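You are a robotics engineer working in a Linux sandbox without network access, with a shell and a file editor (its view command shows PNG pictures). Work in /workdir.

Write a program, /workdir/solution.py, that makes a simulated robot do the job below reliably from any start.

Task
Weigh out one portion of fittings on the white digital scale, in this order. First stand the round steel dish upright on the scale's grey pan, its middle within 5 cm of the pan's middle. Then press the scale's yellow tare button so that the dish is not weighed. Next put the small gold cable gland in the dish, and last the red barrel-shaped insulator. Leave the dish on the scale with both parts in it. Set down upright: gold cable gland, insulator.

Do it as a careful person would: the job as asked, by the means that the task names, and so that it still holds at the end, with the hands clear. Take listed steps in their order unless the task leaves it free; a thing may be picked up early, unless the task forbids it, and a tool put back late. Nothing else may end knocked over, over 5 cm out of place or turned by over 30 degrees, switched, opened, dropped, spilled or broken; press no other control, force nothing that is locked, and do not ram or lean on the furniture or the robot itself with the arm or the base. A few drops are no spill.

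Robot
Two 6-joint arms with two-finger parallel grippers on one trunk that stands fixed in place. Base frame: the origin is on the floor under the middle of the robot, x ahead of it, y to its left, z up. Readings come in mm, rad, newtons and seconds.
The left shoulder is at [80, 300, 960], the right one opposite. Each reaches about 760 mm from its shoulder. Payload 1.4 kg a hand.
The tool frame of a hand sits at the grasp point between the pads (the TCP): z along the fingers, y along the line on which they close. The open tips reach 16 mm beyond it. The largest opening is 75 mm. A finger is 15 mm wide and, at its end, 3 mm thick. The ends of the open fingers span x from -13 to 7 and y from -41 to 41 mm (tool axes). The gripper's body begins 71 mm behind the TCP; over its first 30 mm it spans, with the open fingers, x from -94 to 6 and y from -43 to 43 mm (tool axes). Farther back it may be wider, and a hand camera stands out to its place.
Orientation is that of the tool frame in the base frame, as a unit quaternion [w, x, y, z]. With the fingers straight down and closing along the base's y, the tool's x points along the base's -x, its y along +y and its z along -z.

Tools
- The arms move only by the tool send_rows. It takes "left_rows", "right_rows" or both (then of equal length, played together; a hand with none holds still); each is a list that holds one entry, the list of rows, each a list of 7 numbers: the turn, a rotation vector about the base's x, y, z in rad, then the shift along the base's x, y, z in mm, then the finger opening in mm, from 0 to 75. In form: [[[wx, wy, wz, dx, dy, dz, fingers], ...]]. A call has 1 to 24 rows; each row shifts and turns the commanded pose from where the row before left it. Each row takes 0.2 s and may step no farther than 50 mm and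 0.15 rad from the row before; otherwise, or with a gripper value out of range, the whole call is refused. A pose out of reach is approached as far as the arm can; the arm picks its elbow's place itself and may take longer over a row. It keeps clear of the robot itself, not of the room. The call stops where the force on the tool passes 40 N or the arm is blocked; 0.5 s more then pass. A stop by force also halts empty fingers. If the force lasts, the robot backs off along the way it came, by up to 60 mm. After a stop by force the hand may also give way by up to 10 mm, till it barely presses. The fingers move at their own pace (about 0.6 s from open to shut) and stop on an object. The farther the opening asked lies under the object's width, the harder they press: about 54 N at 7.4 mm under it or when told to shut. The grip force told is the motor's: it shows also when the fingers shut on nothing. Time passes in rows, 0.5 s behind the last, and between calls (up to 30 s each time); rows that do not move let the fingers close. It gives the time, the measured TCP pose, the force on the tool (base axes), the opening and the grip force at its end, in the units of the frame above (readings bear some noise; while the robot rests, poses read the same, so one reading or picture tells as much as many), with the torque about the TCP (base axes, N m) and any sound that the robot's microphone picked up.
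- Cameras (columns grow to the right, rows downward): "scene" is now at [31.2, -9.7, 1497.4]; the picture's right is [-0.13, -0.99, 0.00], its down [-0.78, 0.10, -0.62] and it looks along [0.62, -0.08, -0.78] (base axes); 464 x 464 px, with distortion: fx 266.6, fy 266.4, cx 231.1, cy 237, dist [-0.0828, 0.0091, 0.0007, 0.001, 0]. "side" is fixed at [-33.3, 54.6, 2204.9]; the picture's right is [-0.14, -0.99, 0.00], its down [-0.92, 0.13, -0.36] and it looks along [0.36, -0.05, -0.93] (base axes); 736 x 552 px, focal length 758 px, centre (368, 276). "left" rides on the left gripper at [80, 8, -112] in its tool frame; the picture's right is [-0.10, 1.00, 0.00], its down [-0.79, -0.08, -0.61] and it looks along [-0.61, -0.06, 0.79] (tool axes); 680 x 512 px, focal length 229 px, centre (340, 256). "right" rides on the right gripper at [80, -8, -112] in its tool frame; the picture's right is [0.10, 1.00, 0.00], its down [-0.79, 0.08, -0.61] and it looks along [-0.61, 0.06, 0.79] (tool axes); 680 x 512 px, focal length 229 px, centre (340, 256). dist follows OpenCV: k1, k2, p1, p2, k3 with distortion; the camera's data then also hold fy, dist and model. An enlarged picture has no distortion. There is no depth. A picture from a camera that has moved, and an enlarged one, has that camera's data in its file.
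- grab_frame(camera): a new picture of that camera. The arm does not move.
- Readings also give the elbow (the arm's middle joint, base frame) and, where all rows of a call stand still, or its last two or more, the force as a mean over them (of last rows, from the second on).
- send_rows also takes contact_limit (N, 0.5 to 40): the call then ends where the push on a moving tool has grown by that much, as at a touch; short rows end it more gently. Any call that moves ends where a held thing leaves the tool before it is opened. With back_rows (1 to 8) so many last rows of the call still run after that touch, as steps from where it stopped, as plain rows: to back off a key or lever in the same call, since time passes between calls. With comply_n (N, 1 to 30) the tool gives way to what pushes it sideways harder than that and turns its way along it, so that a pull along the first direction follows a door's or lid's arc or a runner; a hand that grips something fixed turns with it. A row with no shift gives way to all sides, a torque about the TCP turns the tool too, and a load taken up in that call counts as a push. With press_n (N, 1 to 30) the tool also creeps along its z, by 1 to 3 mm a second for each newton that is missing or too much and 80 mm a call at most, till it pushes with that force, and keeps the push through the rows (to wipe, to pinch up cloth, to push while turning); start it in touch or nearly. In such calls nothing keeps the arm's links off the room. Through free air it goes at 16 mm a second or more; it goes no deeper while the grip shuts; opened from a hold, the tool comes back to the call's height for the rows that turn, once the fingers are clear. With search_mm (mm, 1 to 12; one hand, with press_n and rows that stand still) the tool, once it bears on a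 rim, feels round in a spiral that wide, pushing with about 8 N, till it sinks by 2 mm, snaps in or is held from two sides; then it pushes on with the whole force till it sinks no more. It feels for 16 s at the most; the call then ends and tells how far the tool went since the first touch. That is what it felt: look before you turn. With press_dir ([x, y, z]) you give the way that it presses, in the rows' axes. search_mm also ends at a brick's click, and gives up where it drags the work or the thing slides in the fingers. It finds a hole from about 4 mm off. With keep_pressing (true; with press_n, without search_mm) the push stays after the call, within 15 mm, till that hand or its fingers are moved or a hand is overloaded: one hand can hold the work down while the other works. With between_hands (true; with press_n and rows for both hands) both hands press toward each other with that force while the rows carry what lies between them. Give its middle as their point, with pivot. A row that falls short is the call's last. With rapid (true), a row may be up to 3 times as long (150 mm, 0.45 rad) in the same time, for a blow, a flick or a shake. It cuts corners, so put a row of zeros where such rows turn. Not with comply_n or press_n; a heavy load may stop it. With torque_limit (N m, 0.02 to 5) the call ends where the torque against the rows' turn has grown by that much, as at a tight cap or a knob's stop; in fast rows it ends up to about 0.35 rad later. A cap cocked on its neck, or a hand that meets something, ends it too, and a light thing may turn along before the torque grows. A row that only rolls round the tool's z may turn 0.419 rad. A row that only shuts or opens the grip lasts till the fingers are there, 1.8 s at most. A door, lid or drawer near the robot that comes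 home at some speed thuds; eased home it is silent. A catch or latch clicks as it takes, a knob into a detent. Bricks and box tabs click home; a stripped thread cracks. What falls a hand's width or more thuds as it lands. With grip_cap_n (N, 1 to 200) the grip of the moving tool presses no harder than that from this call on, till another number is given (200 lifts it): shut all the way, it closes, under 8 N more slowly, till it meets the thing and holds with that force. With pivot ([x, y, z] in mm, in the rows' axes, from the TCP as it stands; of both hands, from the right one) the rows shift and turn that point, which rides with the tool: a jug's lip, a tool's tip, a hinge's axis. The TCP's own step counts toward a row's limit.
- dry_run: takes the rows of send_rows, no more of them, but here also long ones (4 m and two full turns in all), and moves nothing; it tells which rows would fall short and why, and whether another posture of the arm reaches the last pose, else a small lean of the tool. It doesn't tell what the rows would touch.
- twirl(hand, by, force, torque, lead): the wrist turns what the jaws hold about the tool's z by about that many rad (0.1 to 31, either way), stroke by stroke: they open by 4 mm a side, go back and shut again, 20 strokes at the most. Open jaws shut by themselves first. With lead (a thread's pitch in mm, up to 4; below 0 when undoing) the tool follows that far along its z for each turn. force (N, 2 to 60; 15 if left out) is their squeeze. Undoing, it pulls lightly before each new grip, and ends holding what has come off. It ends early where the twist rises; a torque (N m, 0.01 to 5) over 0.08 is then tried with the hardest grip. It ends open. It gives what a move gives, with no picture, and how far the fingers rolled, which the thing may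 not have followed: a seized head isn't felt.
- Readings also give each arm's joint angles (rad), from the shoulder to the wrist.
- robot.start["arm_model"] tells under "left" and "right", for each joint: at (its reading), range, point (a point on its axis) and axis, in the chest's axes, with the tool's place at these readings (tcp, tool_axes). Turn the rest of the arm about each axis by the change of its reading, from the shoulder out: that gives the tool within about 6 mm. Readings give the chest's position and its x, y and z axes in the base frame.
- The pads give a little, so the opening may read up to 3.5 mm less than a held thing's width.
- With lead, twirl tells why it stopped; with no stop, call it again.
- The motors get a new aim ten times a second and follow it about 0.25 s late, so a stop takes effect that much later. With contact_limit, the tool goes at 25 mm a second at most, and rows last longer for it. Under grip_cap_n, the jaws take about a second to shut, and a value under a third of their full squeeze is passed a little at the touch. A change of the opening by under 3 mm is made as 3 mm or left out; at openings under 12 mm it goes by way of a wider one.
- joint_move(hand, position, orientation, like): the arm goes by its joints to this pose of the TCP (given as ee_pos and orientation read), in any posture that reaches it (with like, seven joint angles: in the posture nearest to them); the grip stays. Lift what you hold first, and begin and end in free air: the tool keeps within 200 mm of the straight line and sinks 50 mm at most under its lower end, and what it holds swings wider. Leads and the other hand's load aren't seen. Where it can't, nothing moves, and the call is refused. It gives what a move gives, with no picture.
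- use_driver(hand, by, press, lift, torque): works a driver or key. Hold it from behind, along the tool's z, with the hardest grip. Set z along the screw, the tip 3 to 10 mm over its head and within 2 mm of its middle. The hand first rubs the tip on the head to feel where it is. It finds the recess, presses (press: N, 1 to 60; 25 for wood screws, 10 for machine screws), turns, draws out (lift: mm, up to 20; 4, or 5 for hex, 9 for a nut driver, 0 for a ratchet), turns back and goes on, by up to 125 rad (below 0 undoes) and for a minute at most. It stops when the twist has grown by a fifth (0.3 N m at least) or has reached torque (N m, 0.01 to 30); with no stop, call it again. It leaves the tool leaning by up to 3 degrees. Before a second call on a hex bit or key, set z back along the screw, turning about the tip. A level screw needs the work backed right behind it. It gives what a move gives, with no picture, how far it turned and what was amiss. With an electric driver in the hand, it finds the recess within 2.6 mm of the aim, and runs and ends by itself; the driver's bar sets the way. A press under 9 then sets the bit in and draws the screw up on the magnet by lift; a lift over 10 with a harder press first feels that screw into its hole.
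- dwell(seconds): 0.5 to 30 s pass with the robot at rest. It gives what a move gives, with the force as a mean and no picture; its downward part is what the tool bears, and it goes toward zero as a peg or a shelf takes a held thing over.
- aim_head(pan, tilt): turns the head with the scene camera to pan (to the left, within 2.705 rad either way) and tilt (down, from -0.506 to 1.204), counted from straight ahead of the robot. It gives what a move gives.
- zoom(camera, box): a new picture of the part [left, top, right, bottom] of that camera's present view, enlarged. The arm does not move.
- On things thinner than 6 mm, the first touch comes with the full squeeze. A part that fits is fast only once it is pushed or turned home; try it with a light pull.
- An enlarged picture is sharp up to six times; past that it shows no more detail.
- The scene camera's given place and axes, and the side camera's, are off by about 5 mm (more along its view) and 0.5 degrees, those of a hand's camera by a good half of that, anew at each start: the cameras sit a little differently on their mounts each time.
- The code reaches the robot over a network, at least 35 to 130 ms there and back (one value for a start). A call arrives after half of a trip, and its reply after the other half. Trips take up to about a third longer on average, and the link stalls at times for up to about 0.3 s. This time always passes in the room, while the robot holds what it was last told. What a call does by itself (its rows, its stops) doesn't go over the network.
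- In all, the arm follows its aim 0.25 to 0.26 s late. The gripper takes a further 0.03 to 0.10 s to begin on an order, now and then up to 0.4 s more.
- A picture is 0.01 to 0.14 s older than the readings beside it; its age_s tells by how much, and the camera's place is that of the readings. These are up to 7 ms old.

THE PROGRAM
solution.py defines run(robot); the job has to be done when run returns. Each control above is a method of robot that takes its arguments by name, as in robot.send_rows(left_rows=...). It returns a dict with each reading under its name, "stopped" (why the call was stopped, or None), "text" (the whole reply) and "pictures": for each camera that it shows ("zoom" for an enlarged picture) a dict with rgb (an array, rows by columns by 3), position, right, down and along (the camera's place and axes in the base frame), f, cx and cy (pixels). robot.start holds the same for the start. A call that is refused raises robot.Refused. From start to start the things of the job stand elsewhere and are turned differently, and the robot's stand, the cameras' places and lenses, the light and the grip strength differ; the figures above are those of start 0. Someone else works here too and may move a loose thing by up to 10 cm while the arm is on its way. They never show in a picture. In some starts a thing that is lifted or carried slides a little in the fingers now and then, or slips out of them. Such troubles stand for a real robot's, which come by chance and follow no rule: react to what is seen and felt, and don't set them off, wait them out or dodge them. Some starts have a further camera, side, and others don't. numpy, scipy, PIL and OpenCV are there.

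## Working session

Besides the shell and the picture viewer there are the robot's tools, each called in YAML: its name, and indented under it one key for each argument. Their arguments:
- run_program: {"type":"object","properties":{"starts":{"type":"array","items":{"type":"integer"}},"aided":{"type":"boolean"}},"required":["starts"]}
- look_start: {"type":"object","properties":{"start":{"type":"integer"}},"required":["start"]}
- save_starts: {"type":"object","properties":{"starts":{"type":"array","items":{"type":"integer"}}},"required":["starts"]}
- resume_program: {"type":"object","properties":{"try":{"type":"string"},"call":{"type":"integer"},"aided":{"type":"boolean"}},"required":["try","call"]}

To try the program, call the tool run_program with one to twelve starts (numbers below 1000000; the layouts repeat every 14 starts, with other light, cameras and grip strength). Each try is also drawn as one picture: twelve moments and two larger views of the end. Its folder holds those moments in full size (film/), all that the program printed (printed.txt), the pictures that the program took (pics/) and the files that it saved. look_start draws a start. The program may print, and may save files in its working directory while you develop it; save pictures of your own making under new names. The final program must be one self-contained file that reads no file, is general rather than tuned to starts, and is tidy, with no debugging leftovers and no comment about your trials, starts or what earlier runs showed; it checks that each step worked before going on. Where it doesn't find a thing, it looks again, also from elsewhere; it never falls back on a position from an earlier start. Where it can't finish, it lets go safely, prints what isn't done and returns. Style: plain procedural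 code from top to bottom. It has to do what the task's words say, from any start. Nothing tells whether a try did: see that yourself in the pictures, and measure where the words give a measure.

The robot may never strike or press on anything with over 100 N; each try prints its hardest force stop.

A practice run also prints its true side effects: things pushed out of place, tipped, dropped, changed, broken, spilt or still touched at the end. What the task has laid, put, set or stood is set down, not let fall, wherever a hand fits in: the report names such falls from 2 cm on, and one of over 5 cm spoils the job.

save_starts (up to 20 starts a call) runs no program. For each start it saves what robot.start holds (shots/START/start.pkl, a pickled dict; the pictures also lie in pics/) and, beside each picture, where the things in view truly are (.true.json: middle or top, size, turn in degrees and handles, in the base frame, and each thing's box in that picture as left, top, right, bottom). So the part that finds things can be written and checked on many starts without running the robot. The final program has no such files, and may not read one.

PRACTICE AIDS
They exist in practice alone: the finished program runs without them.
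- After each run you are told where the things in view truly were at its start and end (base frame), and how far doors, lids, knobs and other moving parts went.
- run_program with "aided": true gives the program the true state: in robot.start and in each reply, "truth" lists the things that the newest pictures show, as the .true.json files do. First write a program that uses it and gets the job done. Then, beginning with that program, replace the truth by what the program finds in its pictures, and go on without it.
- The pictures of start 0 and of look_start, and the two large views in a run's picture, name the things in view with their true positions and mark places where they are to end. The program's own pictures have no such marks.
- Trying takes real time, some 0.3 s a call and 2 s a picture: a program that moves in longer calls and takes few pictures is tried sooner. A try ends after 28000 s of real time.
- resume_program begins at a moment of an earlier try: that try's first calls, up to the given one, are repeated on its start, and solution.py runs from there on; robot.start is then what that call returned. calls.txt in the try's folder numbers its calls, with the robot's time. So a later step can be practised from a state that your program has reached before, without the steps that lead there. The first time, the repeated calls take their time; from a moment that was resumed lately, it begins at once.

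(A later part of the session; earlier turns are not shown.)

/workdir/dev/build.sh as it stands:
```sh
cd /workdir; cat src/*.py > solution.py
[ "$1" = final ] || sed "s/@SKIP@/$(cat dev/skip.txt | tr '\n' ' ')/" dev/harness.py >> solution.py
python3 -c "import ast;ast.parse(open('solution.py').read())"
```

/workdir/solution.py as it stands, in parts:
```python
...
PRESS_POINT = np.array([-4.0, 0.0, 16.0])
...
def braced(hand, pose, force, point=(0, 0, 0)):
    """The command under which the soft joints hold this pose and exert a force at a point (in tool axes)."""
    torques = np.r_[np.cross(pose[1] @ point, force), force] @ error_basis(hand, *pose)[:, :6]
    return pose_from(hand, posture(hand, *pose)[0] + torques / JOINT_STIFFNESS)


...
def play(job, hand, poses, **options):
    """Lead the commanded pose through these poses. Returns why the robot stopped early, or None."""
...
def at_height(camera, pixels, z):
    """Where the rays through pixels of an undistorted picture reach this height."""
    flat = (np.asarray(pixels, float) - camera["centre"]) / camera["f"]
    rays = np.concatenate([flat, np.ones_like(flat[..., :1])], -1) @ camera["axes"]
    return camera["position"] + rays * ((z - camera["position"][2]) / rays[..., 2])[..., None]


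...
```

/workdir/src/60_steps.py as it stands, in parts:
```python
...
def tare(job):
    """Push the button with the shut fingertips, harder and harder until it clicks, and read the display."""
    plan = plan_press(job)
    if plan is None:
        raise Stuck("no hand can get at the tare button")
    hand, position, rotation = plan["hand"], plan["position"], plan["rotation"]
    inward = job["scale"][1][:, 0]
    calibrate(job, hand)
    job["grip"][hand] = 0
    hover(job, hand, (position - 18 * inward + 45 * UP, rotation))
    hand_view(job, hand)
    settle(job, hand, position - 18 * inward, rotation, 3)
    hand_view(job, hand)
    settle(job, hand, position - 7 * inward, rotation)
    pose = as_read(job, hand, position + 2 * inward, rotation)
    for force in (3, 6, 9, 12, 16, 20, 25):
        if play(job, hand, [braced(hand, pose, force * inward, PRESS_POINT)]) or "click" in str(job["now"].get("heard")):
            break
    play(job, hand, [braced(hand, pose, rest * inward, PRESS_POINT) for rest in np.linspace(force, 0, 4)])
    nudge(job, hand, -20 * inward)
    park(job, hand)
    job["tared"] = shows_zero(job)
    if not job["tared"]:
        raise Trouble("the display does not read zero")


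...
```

```bash
cd /workdir && sed -n 95,125p runs/012_start9/log.txt | cut -c1-230; echo ......; sed -n 262,345p runs/012_start9/log.txt | cut -c1-230; cat runs/012_start9/calls.txt | sed -n 108,114p | cut -c1-300
```

```text
    > sighted right dish
      #37 pic {'camera': 'right'}
      > learn_from_panel right
      < views 3 model [-1.3  0.9  1.6] [ 6.5 -2.1 -5.5] last [0.3 1.1 1.5] [ 7.2  1.4 -3.1]
      > fit_rim
      < fit_rim (0.76, [470.8  86.2 862. ])
    < sighted [470.8  86.2 862. ]
    #38 t45.8 r 6 true [399.3 116.5 934.6] lag [ 2.  -0.2  7.1] [ 0.3 -0.4  0.5] F [-0.9, -2.3, 1.9] gap 29.6 0.0   
    #39 t46.6 r 1 true [397.6 115.9 927.4] lag [ 2.2 -0.9  7.1] [ 0.6 -0.4  0.4] F [1.4, -0.6, 2.1] gap 29.6 0.0   
    > sighted right dish
      #41 pic {'camera': 'right'}
      > learn_from_panel right
      < views 3 model [-1.4  0.9  1.6] [ 6.4 -2.6 -5.5] last [0.3 1.1 1.5] [ 7.2  1.4 -3.1]
      > fit_rim
      < fit_rim (0.72, [470.2  87.2 861.6])
    < sighted [470.2  87.2 861.6]
    #42 t49.2 r 3 true [404.  115.2 900.6] lag [-0.3  1.1  8.7] [ 0.4 -0.3  0.1] F [-0.9, -1.3, 2.8] gap 29.6 0.0   
    #43 t50.0 r 1 true [406.1 112.7 899.2] lag [-0.7  0.6  8.8] [ 0.3 -0.2 -0.3] F [0.1, -0.1, 2.4] gap 29.6 0.1   
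    @@ steel parts dish [478.8  84.3 883. ] tilt 2 yaw 146.0 moved [2. 4. 2.] from tcp [ 72.7 -28.4 -16.2]
    #44 t51.6 r 4 true [407.2 112.  898.3] lag [ 0.4 -0.1  7.9] [ 0.3 -0.6 -0.1] F [-0.3, 0.2, 1.4] gap 2.9 50.1   
    @@ steel parts dish [476.8  84.3 916. ] tilt 2 yaw 146.0 moved [-2.  0. 33.] from tcp [ 69.6 -27.7  17.7]
    #45 t54.4 r 11 true [407.  111.6 934.9] lag [-10.5 -10.  -38. ] [-4.   4.7  0.2] F [0.1, 0.5, -5.9] gap 2.9 50.1   
  > set_down
    > carry
      @@ steel parts dish [501.8  65.3 882. ] tilt 1 yaw 133.0 moved [ 25. -19. -34.] from tcp [ 94.8 -46.3 -52.9]
      #46 t57.4 r 24 true [477.1  72.2 997. ] lag [-153.5  262.8  -72.8] [ 0.2  1.3 29.8] F [-0.1, 1.2, -0.8] gap 0.0 39.0 stopped in row 10 (right hand): the held thing left the tool; the commanded pose is now the measured one  
    !  carry Trouble('the right hand was stopped: stopped in row 10 (right hand): the held thing left the tool; the commanded pose is now the measured one')
  !  set_down Trouble('the right hand was stopped: stopped in row 10 (right hand): the held thing left the tool; the commanded pose is now the measured one')
!  stand_dish Trouble('the right hand was stopped: stopped in row 10 (right hand): the held thing left the tool; the commanded pose is now the measured one')
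> park left
> park right
......
  > plan_part gland
  < plan_part {cost: 48.51, name: gland, hand: right, opening: 40.00, offset: [ 0.  0. 25.], rotation: R(hd 6 tilt 51), way: [0. 0. 1.], foot: [ 683.3 -277.5  971. ], put_rotation: R(hd 6 tilt 51), into_dish: True}
  > take
    > calibrate right
    #102 t152.2 r 23 true [ 430.4 -213.1  950.1] lag [ 0.6 -0.2  5.2] [-0.  -0.2 -0.1] F [-0.5, 0.0, 3.6] gap 52.1 0.0   
    > sighted right gland
      #104 pic {'camera': 'right'}
      > learn_from_panel right
      < views 6 model [-0.6  1.6  1.6] [ 6.6 -0.8 -4.7] last [-0.8  1.6  1.7] [ 6.9 -1.3 -4.9]
      > follow_part gland
      < follow_part (0.91, [ 429.5 -212.9  859.6])
    < sighted [ 429.5 -212.9  859.6]
    #105 t154.9 r 4 true [ 430.8 -213.5  919.7] lag [ 1.3 -0.6  5.1] [-0.2 -0.1 -0.2] F [-2.7, -0.4, 2.4] gap 52.1 0.2   
    #106 t155.7 r 1 true [ 429.2 -212.6  913.7] lag [ 1.  -0.2  4.3] [-0.4 -0.1 -0.2] F [0.1, -0.6, 2.5] gap 52.1 0.1   
    > sighted right gland
      #108 pic {'camera': 'right'}
      > learn_from_panel right
      < views 7 model [-0.7  1.6  1.5] [ 6.5 -0.9 -4.8] last [-0.8  1.6  1.2] [ 7.  -0.6 -5.2]
      > follow_part gland
      < follow_part (0.81, [ 428.9 -211.9  858.5])
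    < sighted [ 428.9 -211.9  858.5]
    #109 t158.3 r 4 true [ 429.2 -211.5  884.9] lag [1.3 0.1 5.7] [-0.  -0.1  0.1] F [0.1, 0.0, 3.9] gap 52.1 0.1   
    #110 t159.1 r 1 true [ 428.3 -212.5  882.7] lag [ 0.7 -0.4  4.9] [-0.1 -0.3 -0.1] F [-1.1, -0.5, 1.3] gap 52.1 0.0   
    @@ gold cable gland [ 429.7 -212.7  878. ] tilt 2 yaw 5.0 moved [-1.  1.  1.] from tcp [ 1.4 -0.2 -4.7]
    #111 t160.7 r 4 true [ 428.3 -212.5  881.8] lag [ 0.7 -0.4  4. ] [-0.1 -0.3  0.1] F [-0.5, -0.5, 0.9] gap 23.3 50.0   
    @@ gold cable gland [ 434.7 -211.7  878. ] tilt 1 yaw -11.0 moved [5. 1. 0.] from tcp [ 6.4  0.8 -3.8]
    #112 t162.8 r 7 true [ 429.3 -212.2  927.8] lag [-3.1 -1.1 -5.6] [-0.4  1.  -0.1] F [0.2, -1.0, -1.6] gap 0.0 36.6 stopped in row 7 (right hand): the held thing left the tool; the commanded pose is now the measured one  
  !  take Trouble('the right hand was stopped: stopped in row 7 (right hand): the held thing left the tool; the commanded pose is now the measured one')
!  move_part Trouble('the right hand was stopped: stopped in row 7 (right hand): the held thing left the tool; the commanded pose is now the measured one')
> park left
> park right
  #113 t168.0 r 23 true [ 296.8 -414.  1070.8] lag [ 2.7 -0.9  0.9] [-0.2 -0.1  0. ] F [1.6, -0.3, 0.4] gap 0.0 36.2   
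> survey
  #114 pic {'camera': 'scene', 'box': [275, 145, 352, 222]}
  > find dish
  < find (0.66, ([ 667.3 -249.7  957. ], [0. 0. 1.]))
  #115 pic {'camera': 'scene', 'box': [268, 228, 349, 308]}
  > find gland
  < find (0.92, ([ 434.5 -210.7  860. ], [0. 0. 1.]))
  #116 pic {'camera': 'scene', 'box': [214, 225, 295, 306]}
  > find insulator
  < find (0.93, ([437.5 -64.2 860. ], [0. 0. 1.]))
< things dish: [ 667.3 -249.7  978. ] [0. 0. 1.] err [ 2.6 -1.   0. ] gland: [ 434.5 -210.7  877.5] [0. 0. 1.] err [-0.2  1.   0.5] insulator: [437.5 -64.2 880. ] [0. 0. 1.] err [-0.2  1.5  0. ]
> park left
> park right
> steps_left
< steps_left (gland, insulator)
> park left
> park right
> steps_left
< steps_left (gland, insulator)
> move_part gland
  > plan_part gland
  < plan_part {cost: 36.48, name: gland, hand: right, opening: 52.00, offset: [ 0.  0. 25.], rotation: R(hd 12 tilt 51), way: [0. 0. 1.], foot: [ 683.3 -277.5  971. ], put_rotation: R(hd 6 tilt 51), into_dish: True}
  > plan_part gland
  < plan_part {cost: 48.48, name: gland, hand: right, opening: 40.00, offset: [ 0.  0. 25.], rotation: R(hd 12 tilt 51), way: [0. 0. 1.], foot: [ 683.3 -277.5  971. ], put_rotation: R(hd 6 tilt 51), into_dish: True}
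  > take
    > calibrate right
    #117 t175.4 r 23 true [ 434.5 -210.7  949.5] lag [-0.1  0.   4.6] [ 0.  -0.7  0. ] F [0.4, -1.1, 2.3] gap 51.9 0.0   
    > sighted right gland
      #119 pic {'camera': 'right'}
      > learn_from_panel right
      < views 8 model [-0.6  1.5  1.6] [ 6.8 -0.8 -4.7] last [-0.7  1.5  1.7] [ 6.7 -1.2 -4.7]
      > follow_part gland
      < follow_part (0.85, [ 434.  -210.9  859.1])
    < sighted [ 434.  -210.9  859.1]
    #120 t178.0 r 4 true [ 436.3 -210.8  919.4] lag [2.2 0.1 5.3] [-0.  -0.6  0. ] F [-0.9, 0.8, 3.3] gap 51.9 0.1   
    #121 t178.8 r 1 true [ 433.1 -210.   913.9] lag [1.3 1.  5. ] [-0.1 -0.5  0.2] F [-2.9, -1.0, 1.6] gap 51.9 0.1   
    > sighted right gland
      #123 pic {'camera': 'right'}
      > learn_from_panel right
      < views 9 model [-0.6  1.5  1.6] [ 6.5 -1.  -4.7] last [-0.7  1.3  1.7] [ 6.5 -1.7 -5.1]
      > follow_part gland
      < follow_part (0.80, [ 433.7 -211.1  858.1])
    < sighted [ 433.7 -211.1  858.1]
    #124 t181.5 r 4 true [ 434.  -210.3  882.5] lag [1.5 1.  4. ] [-0.3 -0.4  0.3] F [-0.2, 0.3, 2.6] gap 51.9 0.1   
    @@ gold cable gland [ 434.7 -209.7  878. ] tilt 1 yaw -11.0 moved [0. 2. 1.] from tcp [ 0.7  0.6 -4.5]
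    #125 t183.1 r 4 true [ 433.6 -210.1  882. ] lag [1.2 1.2 3.5] [ 0.  -0.4  0.2] F [0.0, 0.6, 1.6] gap 26.4 50.0   
    @@ gold cable gland [ 407.7 -179.7  874. ] tilt 90 yaw 37.0 moved [-27.  30.  -4.] from tcp [-25.9  30.4  -8. ]
    #126 t185.4 r 7 true [ 434.8 -209.9  927.3] lag [-2.4  0.3 -5.8] [-0.   0.7 -0. ] F [-0.3, -0.1, -0.2] gap 0.0 34.6 stopped in row 7 (right hand): the held thing left the tool; the commanded pose is now the measured one  
  !  take Trouble('the right hand was stopped: stopped in row 7 (right hand): the held thing left the tool; the commanded pose is now the measured one')
!  move_part Trouble('the right hand was stopped: stopped in row 7 (right hand): the held thing left the tool; the commanded pose is now the measured one')
> park left
> park right
108 156.8 s grab_frame
109 158.3 s send_rows
110 159.1 s send_rows
111 160.7 s send_rows
112 162.8 s send_rows
113 168.0 s send_rows
114 168.1 s zoom
```

```bash
cd /workdir && grep -l "left the tool" runs/*/log.txt runs/*/printed.txt | sort -u | head -40; for f in runs/*/log.txt; do n=$(grep -c "#.*left the tool" $f); [ $n -gt 0 ] && echo $f $n; done; ls runs | wc -l; ls runs/012_start9
```

```text
runs/007_start7/log.txt
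runs/007_start7/printed.txt
runs/009_start12/log.txt
runs/009_start12/printed.txt
runs/009_start25/log.txt
runs/009_start25/printed.txt
runs/011_start3/log.txt
runs/011_start3/printed.txt
runs/012_start2/log.txt
runs/012_start3/log.txt
runs/012_start3/printed.txt
runs/012_start9/log.txt
runs/012_start9/printed.txt
runs/007_start7/log.txt 1
runs/009_start12/log.txt 1
runs/009_start25/log.txt 1
runs/011_start3/log.txt 1
runs/012_start2/log.txt 1
runs/012_start3/log.txt 1
runs/012_start9/log.txt 3
45
calls.txt
film
film.png
log.txt
moves.pkl
pics
pics.pkl
printed.txt
solution.py
```

```bash
cd /workdir && for r in 007_start7 009_start12 009_start25 011_start3 012_start2 012_start3; do echo "=== $r"; grep -B6 "#.*left the tool" runs/$r/log.txt | cut -c1-200; done; ls runs | tr '\n' ' '
```

```text
=== 007_start7
    #146 t192.8 r 8 true [392.8 130.9 921.6] lag [ -1.4  -3.4 -16.9] [-2.   1.4  0. ] F [-0.5, -0.4, -2.8] gap 35.9 49.8   
    #148 pic {'camera': 'right'}
    > learn_from_panel right
    < views 7 model [-1.9 -0.9  0.8] [-2.8 -5.4 -3.4] last [-2.6 -0.5  0.9] [-2.1 -6.8 -3.5]
  > set_down insulator
    @@ busbar insulator [434.1  62.1 878. ] tilt 90 yaw -46.0 moved [ 41. -66. -38.] from tcp [ 41.3 -68.8 -43.5]
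    #149 t195.8 r 24 true [395.7 133.3 985. ] lag [-241.   220.4  -76.4] [-1.   0.7 36.8] F [-0.5, -0.5, -0.2] gap 0.0 35.4 stopped in row 5 (right hand): the held thing left the tool; the commanded p
=== 009_start12
      < follow_part (0.85, [455.7  33.1 859.6])
    < sighted [455.7  33.1 859.6]
    #136 t196.9 r 3 true [456.6  34.4 889.6] lag [ 1.2 -1.   4.7] [ 0.4 -0.5 -0.1] F [0.5, -0.1, 2.6] gap 66.4 0.1   
    #137 t197.6 r 1 true [454.6  33.3 883.9] lag [ 0.  -0.7  3.9] [ 0.3 -0.4 -0. ] F [-1.8, -3.1, -0.2] gap 66.4 0.0   
    #138 t199.2 r 4 true [454.5  33.2 883.1] lag [-0.1 -0.9  3.1] [ 0.2 -0.3 -0. ] F [-3.6, -2.4, 0.3] gap 38.0 54.9   
    @@ busbar insulator [456.2  29.5 880. ] tilt 0 yaw 117.0 moved [ 0. -2.  0.] from tcp [ 1.7 -3.7 -3.1]
    #139 t201.9 r 8 true [457.4  34.6 926.7] lag [ -1.6  -1.2 -10.1] [-0.5  0.7 -0.1] F [0.2, -0.6, -0.2] gap 0.0 40.6 stopped in row 8 (right hand): the held thing left the tool; the commanded pose i
=== 009_start25
    @@ steel parts dish [576.8  61.8 883. ] tilt 3 yaw -164.0 moved [2. 2. 2.] from tcp [ 57.7 -41.2 -20. ]
    #43 t50.8 r 4 true [519.2 101.5 902.4] lag [0.4 0.4 4. ] [ 0.3  0.1 -0.3] F [1.0, 0.9, 1.1] gap 5.3 51.4   
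    @@ steel parts dish [576.8  63.8 916. ] tilt 3 yaw -164.0 moved [ 0.  2. 33.] from tcp [ 57.7 -37.8  13.6]
    #44 t53.6 r 11 true [519.6 103.9 938.5] lag [-10.2  -4.4 -43.4] [-3.1  5.8  0.3] F [0.2, 1.3, -5.9] gap 5.3 51.2   
  > set_down
    @@ steel parts dish [631.9  36.9 881. ] tilt 0 yaw 177.0 moved [ 55. -27. -35.] from tcp [112.3 -67.  -57.5]
    #45 t58.6 r 24 true [ 584.7  -55.3 1074.7] lag [-21.4  81.1  -7.9] [0.4 1.3 7.9] F [-1.7, -1.6, -1.4] gap 0.0 39.0 stopped in row 20 (right hand): the held thing left the tool; the commanded pose 
=== 011_start3
    #275 t473.0 r 3 true [ 638.9  -66.1 1001.3] lag [ 2.4 -2.3 -5.6] [-0.2  1.2 -0.6] F [12.3, 5.2, 3.4] gap 66.4 0.1   
    #276 t473.9 r 1 true [637.4 -65.9 994.7] lag [ 1.4 -2.2 -8.6] [-0.4  1.3 -0.5] F [1.6, 0.9, -0.1] gap 66.4 0.0   
    #277 t474.9 r 1 true [638.4 -65.2 998.6] lag [ 1.3 -1.4 -7.7] [-0.5  1.3 -0.5] F [2.0, 0.9, -1.4] gap 66.4 0.0   
    @@ busbar insulator [641.6 -64.  991. ] tilt 180 yaw -108.0 moved [-1.  2.  0.] from tcp [ 3.2  1.2 -7.6]
    #278 t476.5 r 4 true [638.5 -64.5 999.4] lag [ 1.5 -0.7 -6.9] [-0.2  0.9 -0.4] F [-0.6, -1.0, 0.1] gap 40.0 58.9   
    @@ busbar insulator [639.6 -61.  991. ] tilt 180 yaw -101.0 moved [-2.  3.  0.] from tcp [ 1.1  3.6 -8.4]
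    #279 t478.8 r 7 true [ 641.   -65.6 1056.8] lag [ 0.  -0.6  4.1] [ 0.  -0.1 -0.1] F [-0.8, 0.0, 0.0] gap 0.0 40.2 stopped in row 7 (right hand): the held thing left the tool; the commanded pose is
=== 012_start2
    #42 t50.2 l 4 true [514.8 388.8 895.4] lag [0.8 0.3 3.2] [-0.1 -0.1  0.3] F [-1.1, -0.2, 1.3] gap 5.0 59.8   
    @@ steel parts dish [519.6 455.7 920. ] tilt 4 yaw -41.0 moved [ 0.  0. 36.] from tcp [ 4.8 66.9 24.6]
    #43 t52.8 l 10 true [514.5 389.8 934. ] lag [-12.5  -4.  -32.2] [-2.3  5.3 -0.3] F [1.3, -1.3, -4.8] gap 5.0 60.2   
  > set_down
    > carry
      @@ steel parts dish [530.5 429.7 881. ] tilt 0 yaw -41.0 moved [ 11. -26. -39.] from tcp [ 16.   39.9 -53. ]
      #44 t55.3 l 24 true [545.2 369.6 981.3] lag [-67.8 180.3 -88.3] [-1.4  0.8 29.7] F [-0.5, 0.3, -0.8] gap 0.0 45.3 stopped in row 6 (left hand): the held thing left the tool; the commanded pose i
=== 012_start3
      > follow_part insulator
      < follow_part (0.80, [449.5  12.1 859.4])
    < sighted [449.5  12.1 859.4]
    #146 t238.6 r 3 true [450.4  12.2 884.9] lag [ 2.6 -0.9  6. ] [ 0.1 -0.6 -0.5] F [-1.4, -1.1, 2.0] gap 65.8 0.0   
    #147 t240.3 r 4 true [450.8  13.1 884.4] lag [ 3.  -0.   5.5] [ 0.3 -0.5 -0.2] F [0.0, -1.4, 1.0] gap 38.9 59.2   
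    @@ busbar insulator [434.8  -7.2 880. ] tilt 0 yaw 86.0 moved [-16. -18.   0.] from tcp [-16.  -20.3  -4.4]
    #148 t242.8 r 8 true [452.8  14.2 927. ] lag [-0.1 -0.6 -9.6] [-0.5  0.7  0. ] F [-0.2, 0.6, -0.2] gap 0.0 45.5 stopped in row 8 (right hand): the held thing left the tool; the commanded pose is n
002_start1 003_start1 004_start13 004_start3 005_start1 006_start1 007_start0 007_start12 007_start2 007_start3 007_start4 007_start5 007_start6 007_start7 008_start12 009_start12 009_start20 009_start22 009_start23 009_start24 009_start25 009_start27 009_start7 010_start0 010_start1 010_start2 010_start3 010_start4 010_start5 011_start0 011_start1 011_start2 011_start3 011_start4 011_start6 012_start0 012_start1 012_start10 012_start11 012_start2 012_start3 012_start4 012_start5 012_start8 012_start9 
```

```bash
cd /workdir && cat src/40_camera.py src/45_dish.py src/47_parts.py
```

```text
# ---------------------------------------------------------------- cameras

def camera_of(reply):
    picture, = reply["pictures"].values()
    u, _, v = np.linalg.svd(np.array([picture["right"], picture["down"], picture["along"]], float))
    return {"rgb": np.ascontiguousarray(picture["rgb"]), "position": np.array(picture["position"], float),
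            "axes": u @ v, "f": np.array([picture["f"], picture.get("fy", picture["f"])]),
            "centre": np.array([picture["cx"], picture["cy"]]), "dist": picture.get("dist", np.zeros(5))}


def displaced(camera, error, about):
    rotation = turn(error[:3])
    return dict(camera, axes=camera["axes"] @ rotation.T,
                position=about + rotation @ (camera["position"] - about) + error[3:6])


def project(camera, points):
    seen = (np.asarray(points, float) - camera["position"]) @ camera["axes"].T
    depth = np.maximum(seen[..., 2], 1.0)
    x, y = seen[..., 0] / depth, seen[..., 1] / depth
    if np.any(camera["dist"]):
        k1, k2, p1, p2, k3 = camera["dist"]
        r2 = x * x + y * y
        gain = 1 + r2 * (k1 + r2 * (k2 + r2 * k3))
        x, y = (x * gain + 2 * p1 * x * y + p2 * (r2 + 2 * x * x),
                y * gain + 2 * p2 * x * y + p1 * (r2 + 2 * y * y))
    return np.stack([x, y], -1) * camera["f"] + camera["centre"]


def at_height(camera, pixels, z):
    """Where the rays through pixels of an undistorted picture reach this height."""
    flat = (np.asarray(pixels, float) - camera["centre"]) / camera["f"]
    rays = np.concatenate([flat, np.ones_like(flat[..., :1])], -1) @ camera["axes"]
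    return camera["position"] + rays * ((z - camera["position"][2]) / rays[..., 2])[..., None]


def in_view(camera, points):
    pixels = project(camera, points)
    return np.all((pixels > 1) & (pixels < np.array(camera["rgb"].shape[1::-1]) - 1), -1)


def sample(camera, points, image=None):
    """The picture (or a map made from it) at the places where these points are seen."""
    image = camera["rgb"].astype(np.float32) if image is None else image
    pixels = project(camera, points) - 0.5
    where = [pixels[..., 1], pixels[..., 0]]
    if image.ndim == 2:
        return ndimage.map_coordinates(image, where, order=1, mode="nearest")
    return np.stack([ndimage.map_coordinates(image[..., k], where, order=1, mode="nearest")
                     for k in range(image.shape[2])], -1)


def pixel_size(camera, point):
    return (point - camera["position"]) @ camera["axes"][2] / camera["f"][0]


def closed(image, width):
    """The picture with its dark patches narrower than so many pixels filled in."""
    return cv2.morphologyEx(image.astype(np.float32), cv2.MORPH_CLOSE, np.ones((int(width / 2) * 2 + 1,) * 2, np.uint8))


def blobs(mask, least):
    """Masks of the connected patches of at least so many pixels, largest first."""
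    labels, _ = ndimage.label(mask)
    sizes = np.bincount(labels.ravel())[1:]
    return [labels == k + 1 for k in np.argsort(-sizes)[:8] if sizes[k] >= least]


def centroid(mask):
    return np.array(ndimage.center_of_mass(mask))[::-1] + 0.5


def aim_head(job, point):
    eye = job["robot"].start["pictures"]["scene"]["position"]
    pan = np.arctan2(point[1], point[0])
    tilt = np.arctan2(eye[2] - point[2], np.hypot(point[0], point[1]))
    job["now"] = job["robot"].aim_head(pan=float(pan), tilt=float(np.clip(tilt, 0.6, 1.1)))
    job["head"] = camera_of(job["robot"].grab_frame(camera="scene"))
    job["head_error"] = np.zeros(6)


def head_view(job, point, radius):
    """An enlarged picture from the head of what lies within radius of the point."""
    head = job["head"]
    size = np.array(head["rgb"].shape[1::-1])
    half = np.clip(radius / pixel_size(head, point), size.min() / 12, size.min() / 2)
    pixel = np.clip(project(head, point), half, size - half)
    box = [int(round(v)) for v in np.r_[pixel - half, pixel + half]]
    camera = camera_of(job["robot"].zoom(camera="scene", box=box))
    return displaced(camera, job["head_error"], camera["position"])


# ---------------------------------------------------------------- the scale's panel

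def yellowness(rgb):
    red, green, blue = np.moveaxis(rgb.astype(np.float32), -1, 0)
    return ramp((green - blue) / (red + 10), 0.495, 0.15) * (green > 0.62 * red)


def frame_points(across, upright):
    """Points on the display's black frame, each with the direction along it and across it."""
    marks = [((FRAME_X, y, z), (0, 1, 0), (0, 0, 1)) for z in FRAME_Z for y in np.linspace(10, 131, across)]
    marks += [((FRAME_X, y, z), (0, 0, 1), (0, 1, 0)) for y in FRAME_Y for z in np.linspace(36, 55, upright)]
    return np.array(marks, float)


def match_panel(camera, button, rotations, distances):
    """Try scales turned thus, with the button at these shares of its distance. Returns the best score and scale."""
    size = pixel_size(camera, button)
    grey = camera["rgb"].astype(np.float32).mean(2)
    paper = closed(grey, 10 / size + 2)
    lines = cv2.GaussianBlur(np.clip((paper - grey) / (paper + 20) / 0.35, 0, 1), (0, 0), 1.0 / size)
    marks = frame_points(16, 6)[:, 0] - BUTTON_BLOB
    buttons = camera["position"] + distances[:, None] * (button - camera["position"])
    scores = sample(camera, buttons[:, None, None] + np.einsum("nij,kj->nki", rotations, marks), lines).mean(-1)
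    i, k = np.unravel_index(scores.argmax(), scores.shape)
    return scores[i, k], (buttons[i] - rotations[k] @ BUTTON_BLOB, rotations[k])


def measure_panel(camera, scale, reach):
    """Find the frame, the screws and the button near where they should be.

    Returns rows of (point on the scale, pixel, weighted direction in which the pixel counts)."""
    rows = []
    steps = np.arange(-reach - 4, reach + 4.01, 0.25)
    for point, along, across in frame_points(9, 3):
        strip = point + np.arange(-4, 5)[:, None, None] * along + steps[:, None] * across
        shade = ndimage.gaussian_filter1d(sample(camera, on_scale(scale, strip)).mean((0, 2)), 3)
        beside = np.minimum(shade[:-32], shade[32:])
        depth = (beside - shade[16:-16]) / (beside + 20)
        k = depth.argmax()
        if depth[k] > 0.15 and 0 < k < len(depth) - 1:
            weights = np.maximum(0.6 * beside[k] + 0.4 * shade[k + 16] - shade[k:k + 33], 0)
            found = point + np.average(steps[k:k + 33], weights=weights) * across
            pixel, further = project(camera, on_scale(scale, [found, found + along]))
            line = (further - pixel) / np.linalg.norm(further - pixel)
            rows.append(np.r_[point, pixel, -line[1], line[0]])
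    y, z = np.meshgrid(*[np.arange(-2 * reach - 8, 2 * reach + 8.01, 0.5)] * 2)
    patch = np.stack([0 * y, y, z], -1)
    spots = []
    for screw in SCREWS:
        shade = sample(camera, on_scale(scale, screw + patch))[..., 2]
        inner = cv2.GaussianBlur(shade, (0, 0), 2.5)
        ring = np.sort([np.roll(inner, (round(11 * np.sin(a)), round(11 * np.cos(a))), (0, 1))
                        for a in np.arange(12) * np.pi / 6], 0)[1]
        depth = np.pad(((ring - inner) / (ring + 20))[16:-16, 16:-16], 16)
        k = np.unravel_index(depth.argmax(), depth.shape)
        if depth[k] > 0.12:
            weights = np.clip((ring[k] - shade) / (ring[k] - inner[k]) - 0.35, 0, 0.35)
            spots.append((screw, weights * (np.hypot(y - y[k], z - z[k]) < 4.6), 1.0, 1.5))
    weights = yellowness(sample(camera, on_scale(scale, BUTTON_BLOB + 1.6 * patch)))
    if 200 < weights.sum() * 0.64 < 650:
        spots.append((BUTTON_BLOB, weights, 1.6, 0.5))
    for point, weights, stretch, trust in spots:
        found = point + stretch * np.tensordot(weights, patch, 2) / weights.sum()
        pixel = project(camera, on_scale(scale, found))
        rows += [np.r_[point, pixel, trust, 0], np.r_[point, pixel, 0, trust]]
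    return np.array(rows).reshape(-1, 7)


def fit_panel(view, start, spread, matched=None):
    """Adjust the numbers from which view makes (camera, scale) until the panel fits the picture.

    Returns the numbers and their information matrix, or None if the panel is not clearly seen."""
    camera, scale = view(start)
    size = pixel_size(camera, on_scale(scale, BUTTON))
    numbers = start
    if matched is not None:
        marks = np.r_[frame_points(2, 2)[:, 0], [BUTTON_BLOB]]
        pixels = project(camera, on_scale(matched, marks))

        def rough(x):
            camera, scale = view(x)
            return np.r_[(project(camera, on_scale(scale, marks)) - pixels).ravel() * size, (x - start) / spread]
        numbers = least_squares(rough, start, x_scale=spread).x
    for reach, loss in ((4, "soft_l1"), (3, "cauchy"), (2, "cauchy")):
        rows = measure_panel(*view(numbers), reach)
        if len(rows) < 20:
            return None

        def fine(x):
            camera, scale = view(x)
            off = ((project(camera, on_scale(scale, rows[:, :3])) - rows[:, 3:5]) * rows[:, 5:]).sum(1)
            return np.r_[off * size / 0.3, (x - start) / spread]
        fit = least_squares(fine, numbers, x_scale=spread, loss=loss, f_scale=2.0)
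        numbers = fit.x
    agree = abs(fit.fun[:len(rows)]) < 2.5
    if agree.sum() < max(20, 0.75 * len(rows)):
        return None
    slopes = fit.jac[:len(rows)][agree]
    return numbers, slopes.T @ slopes


def counter_tiles():
    return [np.array([490.0, y, COUNTER_Z]) for y in (0.0, -420.0, 420.0)]


def find_scale(job):
    """Find the scale from the head, and with it the error of the head camera's place."""
    rotations = yaw(np.radians(np.arange(-50, 51, 1.0)))
    for tile in counter_tiles():
        camera = head_view(job, tile, 260)
        for patch in blobs(yellowness(camera["rgb"]) > 0.5, 25):
            button = at_height(camera, centroid(patch), COUNTER_Z + BUTTON[2])
            score, scale = match_panel(camera, button, rotations, np.array([0.98, 1.0, 1.02]))
            if score < 0.4:
                continue
            close = head_view(job, on_scale(scale, [0, 0, 45]), 175)
            heading = np.arctan2(scale[1][1, 0], scale[1][0, 0])
            foot = button - scale[1] @ BUTTON_BLOB

            def view(x):
                return displaced(close, x[:6], close["position"]), (foot + [x[6], x[7], 0], yaw(heading + x[8]))
            fit = fit_panel(view, np.zeros(9), np.array([0.006] * 3 + [5.0] * 3 + [50.0, 50.0, 0.2]), scale)
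            if fit is not None:
                job["head_error"] = fit[0][:6]
                camera, job["scale"] = view(fit[0])
                return camera
    return None


def display_ink(camera, scale):
    """The lettering on the display, as a picture of ink."""
    y, z = np.meshgrid(np.arange(133, 7, -1.0), np.arange(57, 33, -1.0))
    shade = sample(camera, on_scale(scale, np.stack([0 * y + FRAME_X, y, z], -1))).mean(-1)
    paper = closed(shade, 9)
    return cv2.GaussianBlur((paper - shade) / (paper + 20), (0, 0), 1.0)


def shows_zero(job):
    """Whether the display reads as it did with the pan empty."""
    ink = display_ink(head_view(job, on_scale(job["scale"], [0, 0, 45]), 175), job["scale"])
    return cv2.matchTemplate(ink, job["zero"][1:-1, 2:-2], cv2.TM_CCOEFF_NORMED).max() > 0.85


# ---------------------------------------------------------------- where the hands truly are

def mount_error(shots):
    """How far a hand camera sits from its stated place, in tool axes, going by the open fingertips."""
    camera, (position, rotation) = shots[0]
    grey = np.max([shot["rgb"].mean(2) for shot, _ in shots], 0).astype(np.float32)
    tips = position + FINGERTIPS @ rotation.T
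    pixels = []
    for u, v in project(camera, tips).round().astype(int):
        patch = cv2.resize(grey[v - 20:v + 26, u - 22:u + 22], None, fx=5, fy=5, interpolation=cv2.INTER_CUBIC)
        labels, _ = ndimage.label(patch < np.mean(np.percentile(patch, [4, 60])))
        rows, columns = np.nonzero(labels == np.bincount(labels[-1][labels[-1] > 0], minlength=1).argmax())
        pixels.append([u - 22 + (columns[rows < rows.min() + 10].mean() + 0.5) / 5, v - 20 + rows.min() / 5])

    def misfit(shift):
        moved = dict(camera, position=camera["position"] + rotation @ shift)
        return np.r_[(project(moved, tips) - pixels).ravel() / 0.5, shift / 6]
    fit = least_squares(misfit, np.zeros(3))
    return fit.x if abs(fit.fun).max() < 3.5 else None


def learn_from_panel(job, hand, camera, pose):
    """Add what the panel in this picture tells of the hand's error. Returns the camera at its true place."""
    camera = dict(camera, position=camera["position"] + pose[1] @ job["mount"][hand])
    expected = hand_error(job, hand, *pose)
    guess = displaced(camera, expected, pose[0])
    button = on_scale(job["scale"], BUTTON_BLOB)
    known = len(job["views"][hand]) >= 2
    matched, best = None, 0.45
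    if not known:
        aside, roll = grid(np.radians(np.arange(-9, 10, 3.0)), np.radians(np.arange(-10, 10.1, 0.5)))
        rotations = yaw(aside) @ turn(roll[:, None] * job["scale"][1][:, 0]) @ job["scale"][1]
        size = pixel_size(guess, button)
        for patch in blobs(yellowness(camera["rgb"]) > 0.5, 120 / size ** 2):
            off = (centroid(patch) - project(guess, button)) * size
            if np.linalg.norm(off) < 50:
                score, scale = match_panel(guess, button + off @ guess["axes"][:2], rotations,
                                           np.arange(0.88, 1.13, 0.015))
                if score > best:
                    matched, best = scale, score
    if matched is not None or known and in_view(guess, button):
        spread = np.array([0.02] * 3 + [4.0] * 3) if known else np.array([0.07] * 3 + [10.0] * 3)
        fit = fit_panel(lambda x: (displaced(camera, x, pose[0]), job["scale"]), expected, spread, matched)
        if fit is not None and abs((fit[0] - expected) / spread).max() < 2.5:
            doubt = np.linalg.inv(fit[1] + np.diag(1e-3 / spread ** 2)) + np.diag(PLAY ** 2)
            job["views"][hand].append((error_basis(hand, *pose), fit[0], np.linalg.inv(doubt)))
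    return displaced(camera, hand_error(job, hand, *pose), pose[0])


def hand_shot(job, hand):
    job["now"] = job["robot"].dwell(seconds=0.5)
    return camera_of(job["robot"].grab_frame(camera=hand)), read_pose(job, hand)


def hand_view(job, hand):
    return learn_from_panel(job, hand, *hand_shot(job, hand))


def calibrate(job, hand):
    """Look at the panel from several poses until the hand's error and its camera's place are known."""
    if len(job["views"][hand]) >= 3:
        return
    panel = on_scale(job["scale"], [0, 0, 0])
    facing = np.arctan2(job["scale"][1][1, 0], job["scale"][1][0, 0])
    job["grip"][hand] = OPEN
    shots = []
    for back, aside, height, swing, tilt, roll in ((125, 0, 165, 0, 42, 0), (95, 45, 150, -12, 52, 22),
                                                   (85, -45, 135, 10, 50, -18), (75, 0, 125, 0, 52, 0),
                                                   (110, 30, 145, 15, 46, 10), (110, -30, 155, -15, 46, -10)):
        heading = facing + np.clip(azimuth(hand, panel) - facing, -0.45, 0.45) + np.radians(swing)
        position = panel - back * level(heading) + aside * level(heading + np.pi / 2) + height * UP
        travel(job, hand, (position, leaning(heading, np.radians(tilt)) @ yaw(np.radians(roll))))
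        shots.append(hand_shot(job, hand))
        mount = mount_error(shots) if len(shots) >= 3 else None
        if mount is not None:
            job["mount"][hand], job["views"][hand] = mount, []
            for shot in shots:
                learn_from_panel(job, hand, *shot)
            if len(job["views"][hand]) >= 3:
                return
    raise Trouble(f"the {hand} hand's camera does not make out the scale")


# ---------------------------------------------------------------- seeing the dish

def edge_field(camera, blur):
    """How clearly an edge runs through each pixel, and which way (cosine and sine of twice its angle)."""
    shade = cv2.GaussianBlur(np.log(camera["rgb"].astype(np.float32) + 20), (0, 0), 0.8)
    dy, dx = np.gradient(shade, axis=(0, 1))
    field = np.dstack([(dy * dy - dx * dx).sum(2), (-2 * dx * dy).sum(2), (dx * dx + dy * dy).sum(2)])
    field = cv2.GaussianBlur(field, (0, 0), blur)
    return field[..., :2] / (field[..., 2:] + 0.003)


def rim_scores(camera, field, feet, count):
    """How well the edges follow the rim and the floor of a dish standing at each of these feet."""
    ring = level(np.arange(count) * 2 * np.pi / count)
    total, seen = 0.0, 0.0
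    for radius, height in ((RIM_RADIUS, RIM_Z - 1), (FLOOR_RADIUS, FLOOR_Z)):
        points = feet[:, None] + radius * ring + height * UP
        pixels = project(camera, points)
        run = np.roll(pixels, 1, 1) - np.roll(pixels, -1, 1)
        angle = 2 * np.arctan2(run[..., 1], run[..., 0])
        sight = camera["position"] - points
        at_rim = radius * ring + sight * (RIM_Z - height) / np.maximum(sight[..., 2:], 1)
        visible = in_view(camera, points) & (apart(at_rim, 0) < RIM_RADIUS + 1)
        edges = sample(camera, points, field)
        total += (visible * (edges[..., 0] * np.cos(angle) + edges[..., 1] * np.sin(angle))).sum(1)
        seen += visible.sum(1)
    return total / np.maximum(seen, 0.5 * count)


def fit_rim(camera, foot, reach, rise=0.0):
    """Search so far around a foot, and so far above and below it. Returns the best score and foot."""
    size = pixel_size(camera, foot + RIM_Z * UP)
    for step, count in ((3.0, 36), (1.0, 72), (0.4, 120)):
        across, upright = [np.arange(-round(span / step), round(span / step) + 1) * step for span in (reach, rise)]
        feet = foot + np.stack(grid(across, across, upright), -1)
        scores = rim_scores(camera, edge_field(camera, max(0.6 * step, 0.8) / size), feet, count)
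        foot, reach, rise = feet[scores.argmax()], 1.6 * step, min(rise, 1.6 * step)
    return scores.max(), foot


# ---------------------------------------------------------------- seeing the parts

def colour_maps(camera):
    """How much each pixel looks like each part, like an orange terminal block, and like the wooden counter."""
    red, green, blue = np.moveaxis(cv2.GaussianBlur(camera["rgb"].astype(np.float32), (0, 0), 0.8), -1, 0)
    strength, hue = 1 - blue / (red + 5), green / (red + 5)
    redness = 2 * (1 - hue) - strength
    wood = (strength > 0.25) & (strength < 0.62) & (hue > 0.66) & (hue < 0.9) & (red > 50)
    usual = max(np.percentile(np.r_[strength[wood], 0], 75), 0.46)
    strong = ramp(strength, usual + 0.11, 0.06)
    size = max(1.3 * (camera["position"][2] - COUNTER_Z), 130) / camera["f"][0]
    lit = ramp(red, 20, 10)
    no_hole = ramp(red / (closed(np.minimum(red, 200), 10 / size) + 1), 0.47, 0.12)
    yellow = ramp(hue + strength, max(np.percentile(np.r_[(hue + strength)[wood], 0], 75), 1.26) + 0.08, 0.05)
    shiny = ramp(green, 170, 30) * ramp(hue, 0.78, 0.04) * yellow
    golden = hue - 0.14 * ramp(red, 190, 80)
    gold = np.maximum(lit * strong * ramp(golden, 0.53, 0.08) * no_hole, shiny)
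    glare = np.minimum(ramp(green, 205, 20) * ramp(hue, 0.86, 0.04), closed(gold, 18 / size))
    return {"gland": closed(np.maximum(gold, glare), 2 / size),
            "insulator": lit * ramp(redness, 0.32, 0.12),
            "wood": wood * (1 - strong) * (strength > usual - 0.16),
            "orange": lit * strong * ramp(-golden, -0.58, 0.06)}


def outline(camera, name, place, mark):
    """A small picture of the part (1 on its body, -1 around it, this value on its marks), and its corner."""
    (foot, axis), part = place, PARTS[name]
    ring = level(np.arange(16) * np.pi / 8) @ tipped_to(axis).T
    shapes = [(np.r_[(radius + grow) * ring + (low - grow) * axis, (radius + grow) * ring + (high + grow) * axis], fill)
              for grow, fill in ((3, -1.0), (0, 1.0)) for radius, low, high in part["stack"]]
    for end in part["ends"]:
        face = (1 + end) / 2 * part["height"] * axis
        if end * (camera["position"] - foot - face) @ axis > 0:
            shapes += [(face + part["mark"][1] * ring, mark), (face + part["mark"][0] * ring, 1.0)]
    pixels = [project(camera, foot + points) for points, _ in shapes]
    corner = np.floor(np.concatenate(pixels).min(0)).astype(int)
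    size = np.ceil(np.concatenate(pixels).max(0)).astype(int) - corner
    picture = np.zeros(2 * np.minimum(size[::-1], 400), np.float32)
    for points, (_, value) in zip(pixels, shapes):
        cv2.fillConvexPoly(picture, cv2.convexHull((2 * (points - corner)).astype(np.int32)), value)
    return cv2.resize(picture, None, fx=0.5, fy=0.5, interpolation=cv2.INTER_AREA), corner


def match_part(camera, evidence, name, place, reach, mark=-4.0):
    """Slide the part's outline over the evidence (-1 to 1 for each pixel), by up to reach.

    Returns the area that it explains, how well it fits, and the pixel at which its middle then lies."""
    picture, corner = outline(camera, name, place, mark)
    size = pixel_size(camera, middle(name, place))
    margin = int(min(reach / size, 150)) + 1
    window = cv2.warpAffine(evidence, np.c_[np.eye(2), margin - corner],
                            (picture.shape[1] + 2 * margin, picture.shape[0] + 2 * margin), borderValue=0.0)
    _, best, _, (u, v) = cv2.minMaxLoc(cv2.matchTemplate(window, picture, cv2.TM_CCORR))
    shown = abs(picture * window[v:v + picture.shape[0], u:u + picture.shape[1]]).sum()
    fit = best / max(shown, 0.6 * abs(picture).sum())
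    return best * size ** 2, fit, project(camera, middle(name, place)) + (u, v) - margin


def part_evidence(job, camera, name):
    """For and against the part in each pixel. The insulator and the button may hide the gland or pass for it."""
    maps = colour_maps(camera)
    evidence = (2 * maps[name] - 1).astype(np.float32)
    if name == "gland":
        evidence *= ~ndimage.binary_fill_holes(maps["insulator"] > 0.5)
        button = on_scale(job["scale"], BUTTON_BLOB)
        if in_view(camera, button):
            cv2.circle(evidence, [int(v) for v in project(camera, button)], int(15 / pixel_size(camera, button)), 0, -1)
    return evidence


def support(job, camera, pixel, above):
    """The spot on the dish's floor, the scale or the counter under what is seen at this pixel, so far above it."""
    if "dish" in job["things"]:
        floor = job["things"]["dish"][0] + FLOOR_Z * UP
        spot = at_height(camera, pixel, floor[2] + above) - above * UP
        if apart(spot, floor) < FLOOR_RADIUS:
            return spot
    for low, high in SCALE_BOXES[:2]:
        spot = at_height(camera, pixel, COUNTER_Z + high[2] + above) - above * UP
        if box_distance((spot - job["scale"][0]) @ job["scale"][1], low, high) < 1:
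            return spot
    return at_height(camera, pixel, COUNTER_Z + above) - above * UP


def find_part(job, camera, name):
    """The best fit of the part in this picture, upright, lying or upside down, and its place.

    In doubt it is taken to be as it was last put down."""
    evidence = part_evidence(job, camera, name)
    best = 0.0, 0.0, None
    for patch in blobs(evidence > 0.3, 60):
        spot = support(job, camera, centroid(patch), 20)
        area = patch.sum() * pixel_size(camera, spot) ** 2
        if not (job["front"] < spot[0] < 900 and 120 < area < 3500):
            continue
        for axis in np.r_[[UP, -UP], level(np.radians(np.arange(0, 360, 7.5)))]:
            above, pixel = middle(name, resting(name, np.zeros(3), axis))[2], centroid(patch)
            for reach in (15, 2):
                place = resting(name, support(job, camera, pixel, above), axis)
                explained, fit, pixel = match_part(camera, evidence, name, place, reach)
            merit = explained * abs(fit) * (1.08 if axis @ job["laid"].get(name, UP) > 0.8 else 1.0)
            if merit > best[0]:
                best = merit, fit, resting(name, support(job, camera, pixel, above), axis)
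    return best[1:]


def follow_part(job, camera, name, place):
    """How well the part fits near this place, and the least shift of its foot that agrees with the picture."""
    evidence = part_evidence(job, camera, name)
    foot, axis = place
    for reach in (25, 5):
        centre = middle(name, (foot, axis))
        _, fit, pixel = match_part(camera, evidence, name, (foot, axis), reach, mark=0.0)
        ray = at_height(camera, pixel, centre[2]) - camera["position"]
        foot = foot + camera["position"] + ray * np.linalg.norm(centre - camera["position"]) / np.linalg.norm(ray) - centre
    return fit, foot
```

```bash
cd /workdir && awk 'length>120{print FILENAME":"FNR": "length}' src/*.py; python3 - <<'E'
import ast,re,glob
src="".join(open(f).read() for f in sorted(glob.glob('src/*.py')))
t=ast.parse(src)
names=[]
for n in t.body:
    if isinstance(n,(ast.FunctionDef,ast.ClassDef)): names.append(n.name)
    elif isinstance(n,ast.Assign):
        for x in ast.walk(n.targets[0]):
            if isinstance(x,ast.Name): names.append(x.id)
    elif isinstance(n,(ast.Import,ast.ImportFrom)):
        names+= [a.asname or a.name for a in n.names]
for n in names:
    if len(re.findall(r'\b'+n+r'\b',src))<2: print("unused",n)
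# unused locals/args
for f in ast.walk(t):
    if isinstance(f,ast.FunctionDef):
        st={x.id for x in ast.walk(f) if isinstance(x,ast.Name) and isinstance(x.ctx,ast.Store)}|{a.arg for a in f.args.args}
        ld={x.id for x in ast.walk(f) if isinstance(x,ast.Name) and isinstance(x.ctx,ast.Load)}
        u=st-ld-{'_'}
        if u: print(f.name,u)
E
cat dev/harness.py | head -120
```

```text
src/47_parts.py:115: 123
src/60_steps.py:143: 121


# ======== dev harness
import pickle as _pk, traceback as _tb, time as _time
np.set_printoptions(precision=1, suppress=True, linewidth=200)
TRUTH = {}; _LOG = []; _PICS = []; _MOVES = []; _JOB = [None]; _STACK = []; _N = [0]
def _log(*a): _LOG.append('  ' * len(_STACK) + ' '.join(str(x) for x in a))
class _Proxy:
    def __init__(s, robot): s._r = robot; s.start = robot.start; s.Refused = robot.Refused; _truth(robot.start)
    def __getattr__(s, name):
        f = getattr(s._r, name)
        def call(**k):
            r = f(**k); _N[0] += 1; _truth(r); job = _JOB[0]
            if name in ('send_rows', 'joint_move'):
                h = k.get('hand') or ('left' if 'left_rows' in k else 'right')
                j = dict(job, now=r); p, R = true_pose(j, h); rp, rR = read_pose(j, h)
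                _MOVES.append(dict(n=_N[0], hand=h, aim=job['aim'][h], load=job['load'][h], true=(p, R), stack=list(_STACK), now={a: b for a, b in r.items() if a not in ('pictures', 'truth', 'text')}, truth=dict(TRUTH)))
                _log('#%d t%.1f' % (_N[0], r['time_s']), h[0], len(k.get(h + '_rows', [[]])[0]), 'true', p, 'lag', rp - job['aim'][h][0], np.degrees(turn_between(job['aim'][h][1], rR)), 'F', r[h + '_wrist_force'], 'gap', r[h + '_finger_gap'], r[h + '_gripper_force'], r['stopped'] or '', {a: b for a, b in k.items() if 'rows' not in a} or '',
                     [f'{a}: {b}' for a, b in r.items() if not a.startswith(('left_', 'right_', 'chest', 'head', 'text', 'time', 'truth', 'pictures', 'stopped')) and 'joints allow' not in a] or '')
            if name in ('zoom', 'grab_frame'):
                _log('#%d pic' % _N[0], k)
                _PICS.append(dict(n=_N[0], stack=list(_STACK), args=k, reply={'pictures': {c: {a: b for a, b in p.items() if a != 'rgb'} for c, p in r['pictures'].items()}}, truth=dict(TRUTH),
                                  job=_pk.loads(_pk.dumps({a: b for a, b in job.items() if a not in ('robot', 'head', 'now')})), now={a: b for a, b in job['now'].items() if a not in ('pictures', 'truth')}))
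            return r
        return call
def _truth(r):
    for t in r.get('truth') or []:
        old = TRUTH.get(t['name']); TRUTH[t['name']] = t
        if t['name'] in ('steel parts dish', 'gold cable gland', 'busbar insulator') and old and (np.abs(np.subtract(old['centre'], t['centre'])).max() > 1.5 or abs(old['tilt'] - t['tilt']) > 1):
            job = _JOB[0]; S = np.array(TRUTH['counting scale pan']['top']) - PAN
            c = on_scale(job['scale'], np.array(t['centre']) - S) if 'scale' in job else t['centre']
            near = min((true_pose(job, h)[0] for h in SIDE), key=lambda p: np.linalg.norm(p - c))
            _log('@@', t['name'], c, 'tilt', t['tilt'], 'yaw', t['yaw'], 'moved', np.subtract(t['centre'], old['centre']), 'from tcp', c - near)
_KEY = {'dish': 'steel parts dish', 'gland': 'gold cable gland', 'insulator': 'busbar insulator'}
def _tc(job, n):
    if _KEY[n] in TRUTH and 'counting scale pan' in TRUTH: return on_scale(job['scale'], np.array(TRUTH[_KEY[n]]['centre']) - np.array(TRUTH['counting scale pan']['top']) + PAN)
def _short(v):
    if isinstance(v, dict): return '{' + ', '.join(f'{a}: {_short(b)}' for a, b in v.items() if a not in ('rgb', 'axes', 'dist', 'centre')) + '}'
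    if isinstance(v, list) and len(v) > 6: return f'<{len(v)} items>'
    if isinstance(v, (tuple, list)): return '(' + ', '.join(_short(b) for b in v) + ')'
    if isinstance(v, np.ndarray):
        if v.shape == (3, 3): return 'R(hd %.0f tilt %.0f)' % (np.degrees(np.arctan2(v[1, 2], v[0, 2])), np.degrees(np.arccos(np.clip(-v[2, 2], -1, 1))))
        return str(v) if v.size < 10 else f'<{v.shape}>'
    return '%.2f' % v if isinstance(v, (float, np.floating)) else str(v)
def _wrap(name, quiet=False):
    f = globals()[name]
    def g(*a, **k):
        if a and isinstance(a[0], dict) and 'robot' in a[0]: _JOB[0] = a[0]
        if quiet: return f(*a, **k)
        _log('>', name, *[x for x in a if isinstance(x, str)]); _STACK.append(name + ''.join(':' + x for x in a if isinstance(x, str)))
        try: out = f(*a, **k)
        except Exception as e:
            _STACK.pop(); _log('! ', name, repr(e)); raise
        _STACK.pop()
        if name == 'fit_rim' and _STACK and _STACK[-1].startswith('find'): _LOG.pop()
        elif name == 'learn_from_panel':
            V = a[0]['views'][a[1]]; e = hand_error(a[0], a[1], *a[3]); _log('< views', len(V), 'model', np.degrees(e[:3]), e[3:], *(('last', np.degrees(V[-1][1][:3]), V[-1][1][3:]) if V else ()))
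        elif name == 'find_scale': _log('< scale', a[0].get('scale', [0])[0], np.degrees(a[0]['head_error'][:3]), a[0]['head_error'][3:])
        elif name == 'survey': _log('< things', *[f'{n}: {middle(n, p)} {p[1]}' + (f' err {middle(n, p) - _tc(a[0], n)}' if _tc(a[0], n) is not None else '') for n, p in a[0]['things'].items()])
        elif out is not None: _log('<', name, _short(out))
        return out
    globals()[name] = g
_QUIET = ['read_pose']
_SKIP = set('''turn turn_between yaw level leaning grid on_scale arm_base azimuth posture error_basis hand_error read_pose true_pose as_read within_reach route play nudge rest_pose raised
finger_balls body_balls box_distance post_distance free_space clearance pose_cost without rim_grasp pan_spots dish_spots camera_of displaced project at_height in_view sample pixel_size blobs middle_of head_view
yellowness frame_points match_panel measure_panel fit_panel counter_tiles display_ink hand_shot hand_view run truth_of transit_height settle travel pose_from braced hover relax check_hold set_grip'''.split())
_SKIP |= set(open('/dev/null').read().split()) | set("""@SKIP@""".split())
for _n, _f in list(globals().items()):
    if type(_f).__name__ == 'function' and _f.__module__ == run.__module__ and not _n.startswith('_') and _n not in _SKIP: _wrap(_n)
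for _n in ('park', 'aim_head'): _wrap(_n, True)
_run = run
def run(robot):
    t = _time.time()
    try: _run(_Proxy(robot))
    except Exception: _log(_tb.format_exc()); print(_tb.format_exc()[-600:])
    _log('real %.0f s' % (_time.time() - t))
    open('log.txt', 'w').write('\n'.join(_LOG) + '\n'); _pk.dump(_PICS, open('pics.pkl', 'wb')); _pk.dump(_MOVES, open('moves.pkl', 'wb'))
```

```bash
cd /workdir && python3 - <<'E'
import sys; sys.path.insert(0,'dev')
def sub(f,a,b):
    s=open(f).read(); assert s.count(a)==1,(f,a,s.count(a)); open(f,'w').write(s.replace(a,b))
sub('src/47_parts.py','''        ray = at_height(camera, pixel, centre[2]) - camera["position"]
        foot = foot + camera["position"] + ray * np.linalg.norm(centre - camera["position"]) / np.linalg.norm(ray) - centre
''','''        sight, ray = centre - camera["position"], at_height(camera, pixel, centre[2]) - camera["position"]
        foot = foot + ray * np.linalg.norm(sight) / np.linalg.norm(ray) - sight
''')
sub('src/60_steps.py','''        if play(job, hand, [braced(hand, pose, force * inward, PRESS_POINT)]) or "click" in str(job["now"].get("heard")):
            break
''','''        stopped = play(job, hand, [braced(hand, pose, force * inward, PRESS_POINT)])
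        if stopped or "click" in str(job["now"].get("heard")):
            break
''')
E
bash dev/build.sh; grep -c "on purpose" solution.py; wc -l solution.py
```

```text
0
1457 solution.py
```

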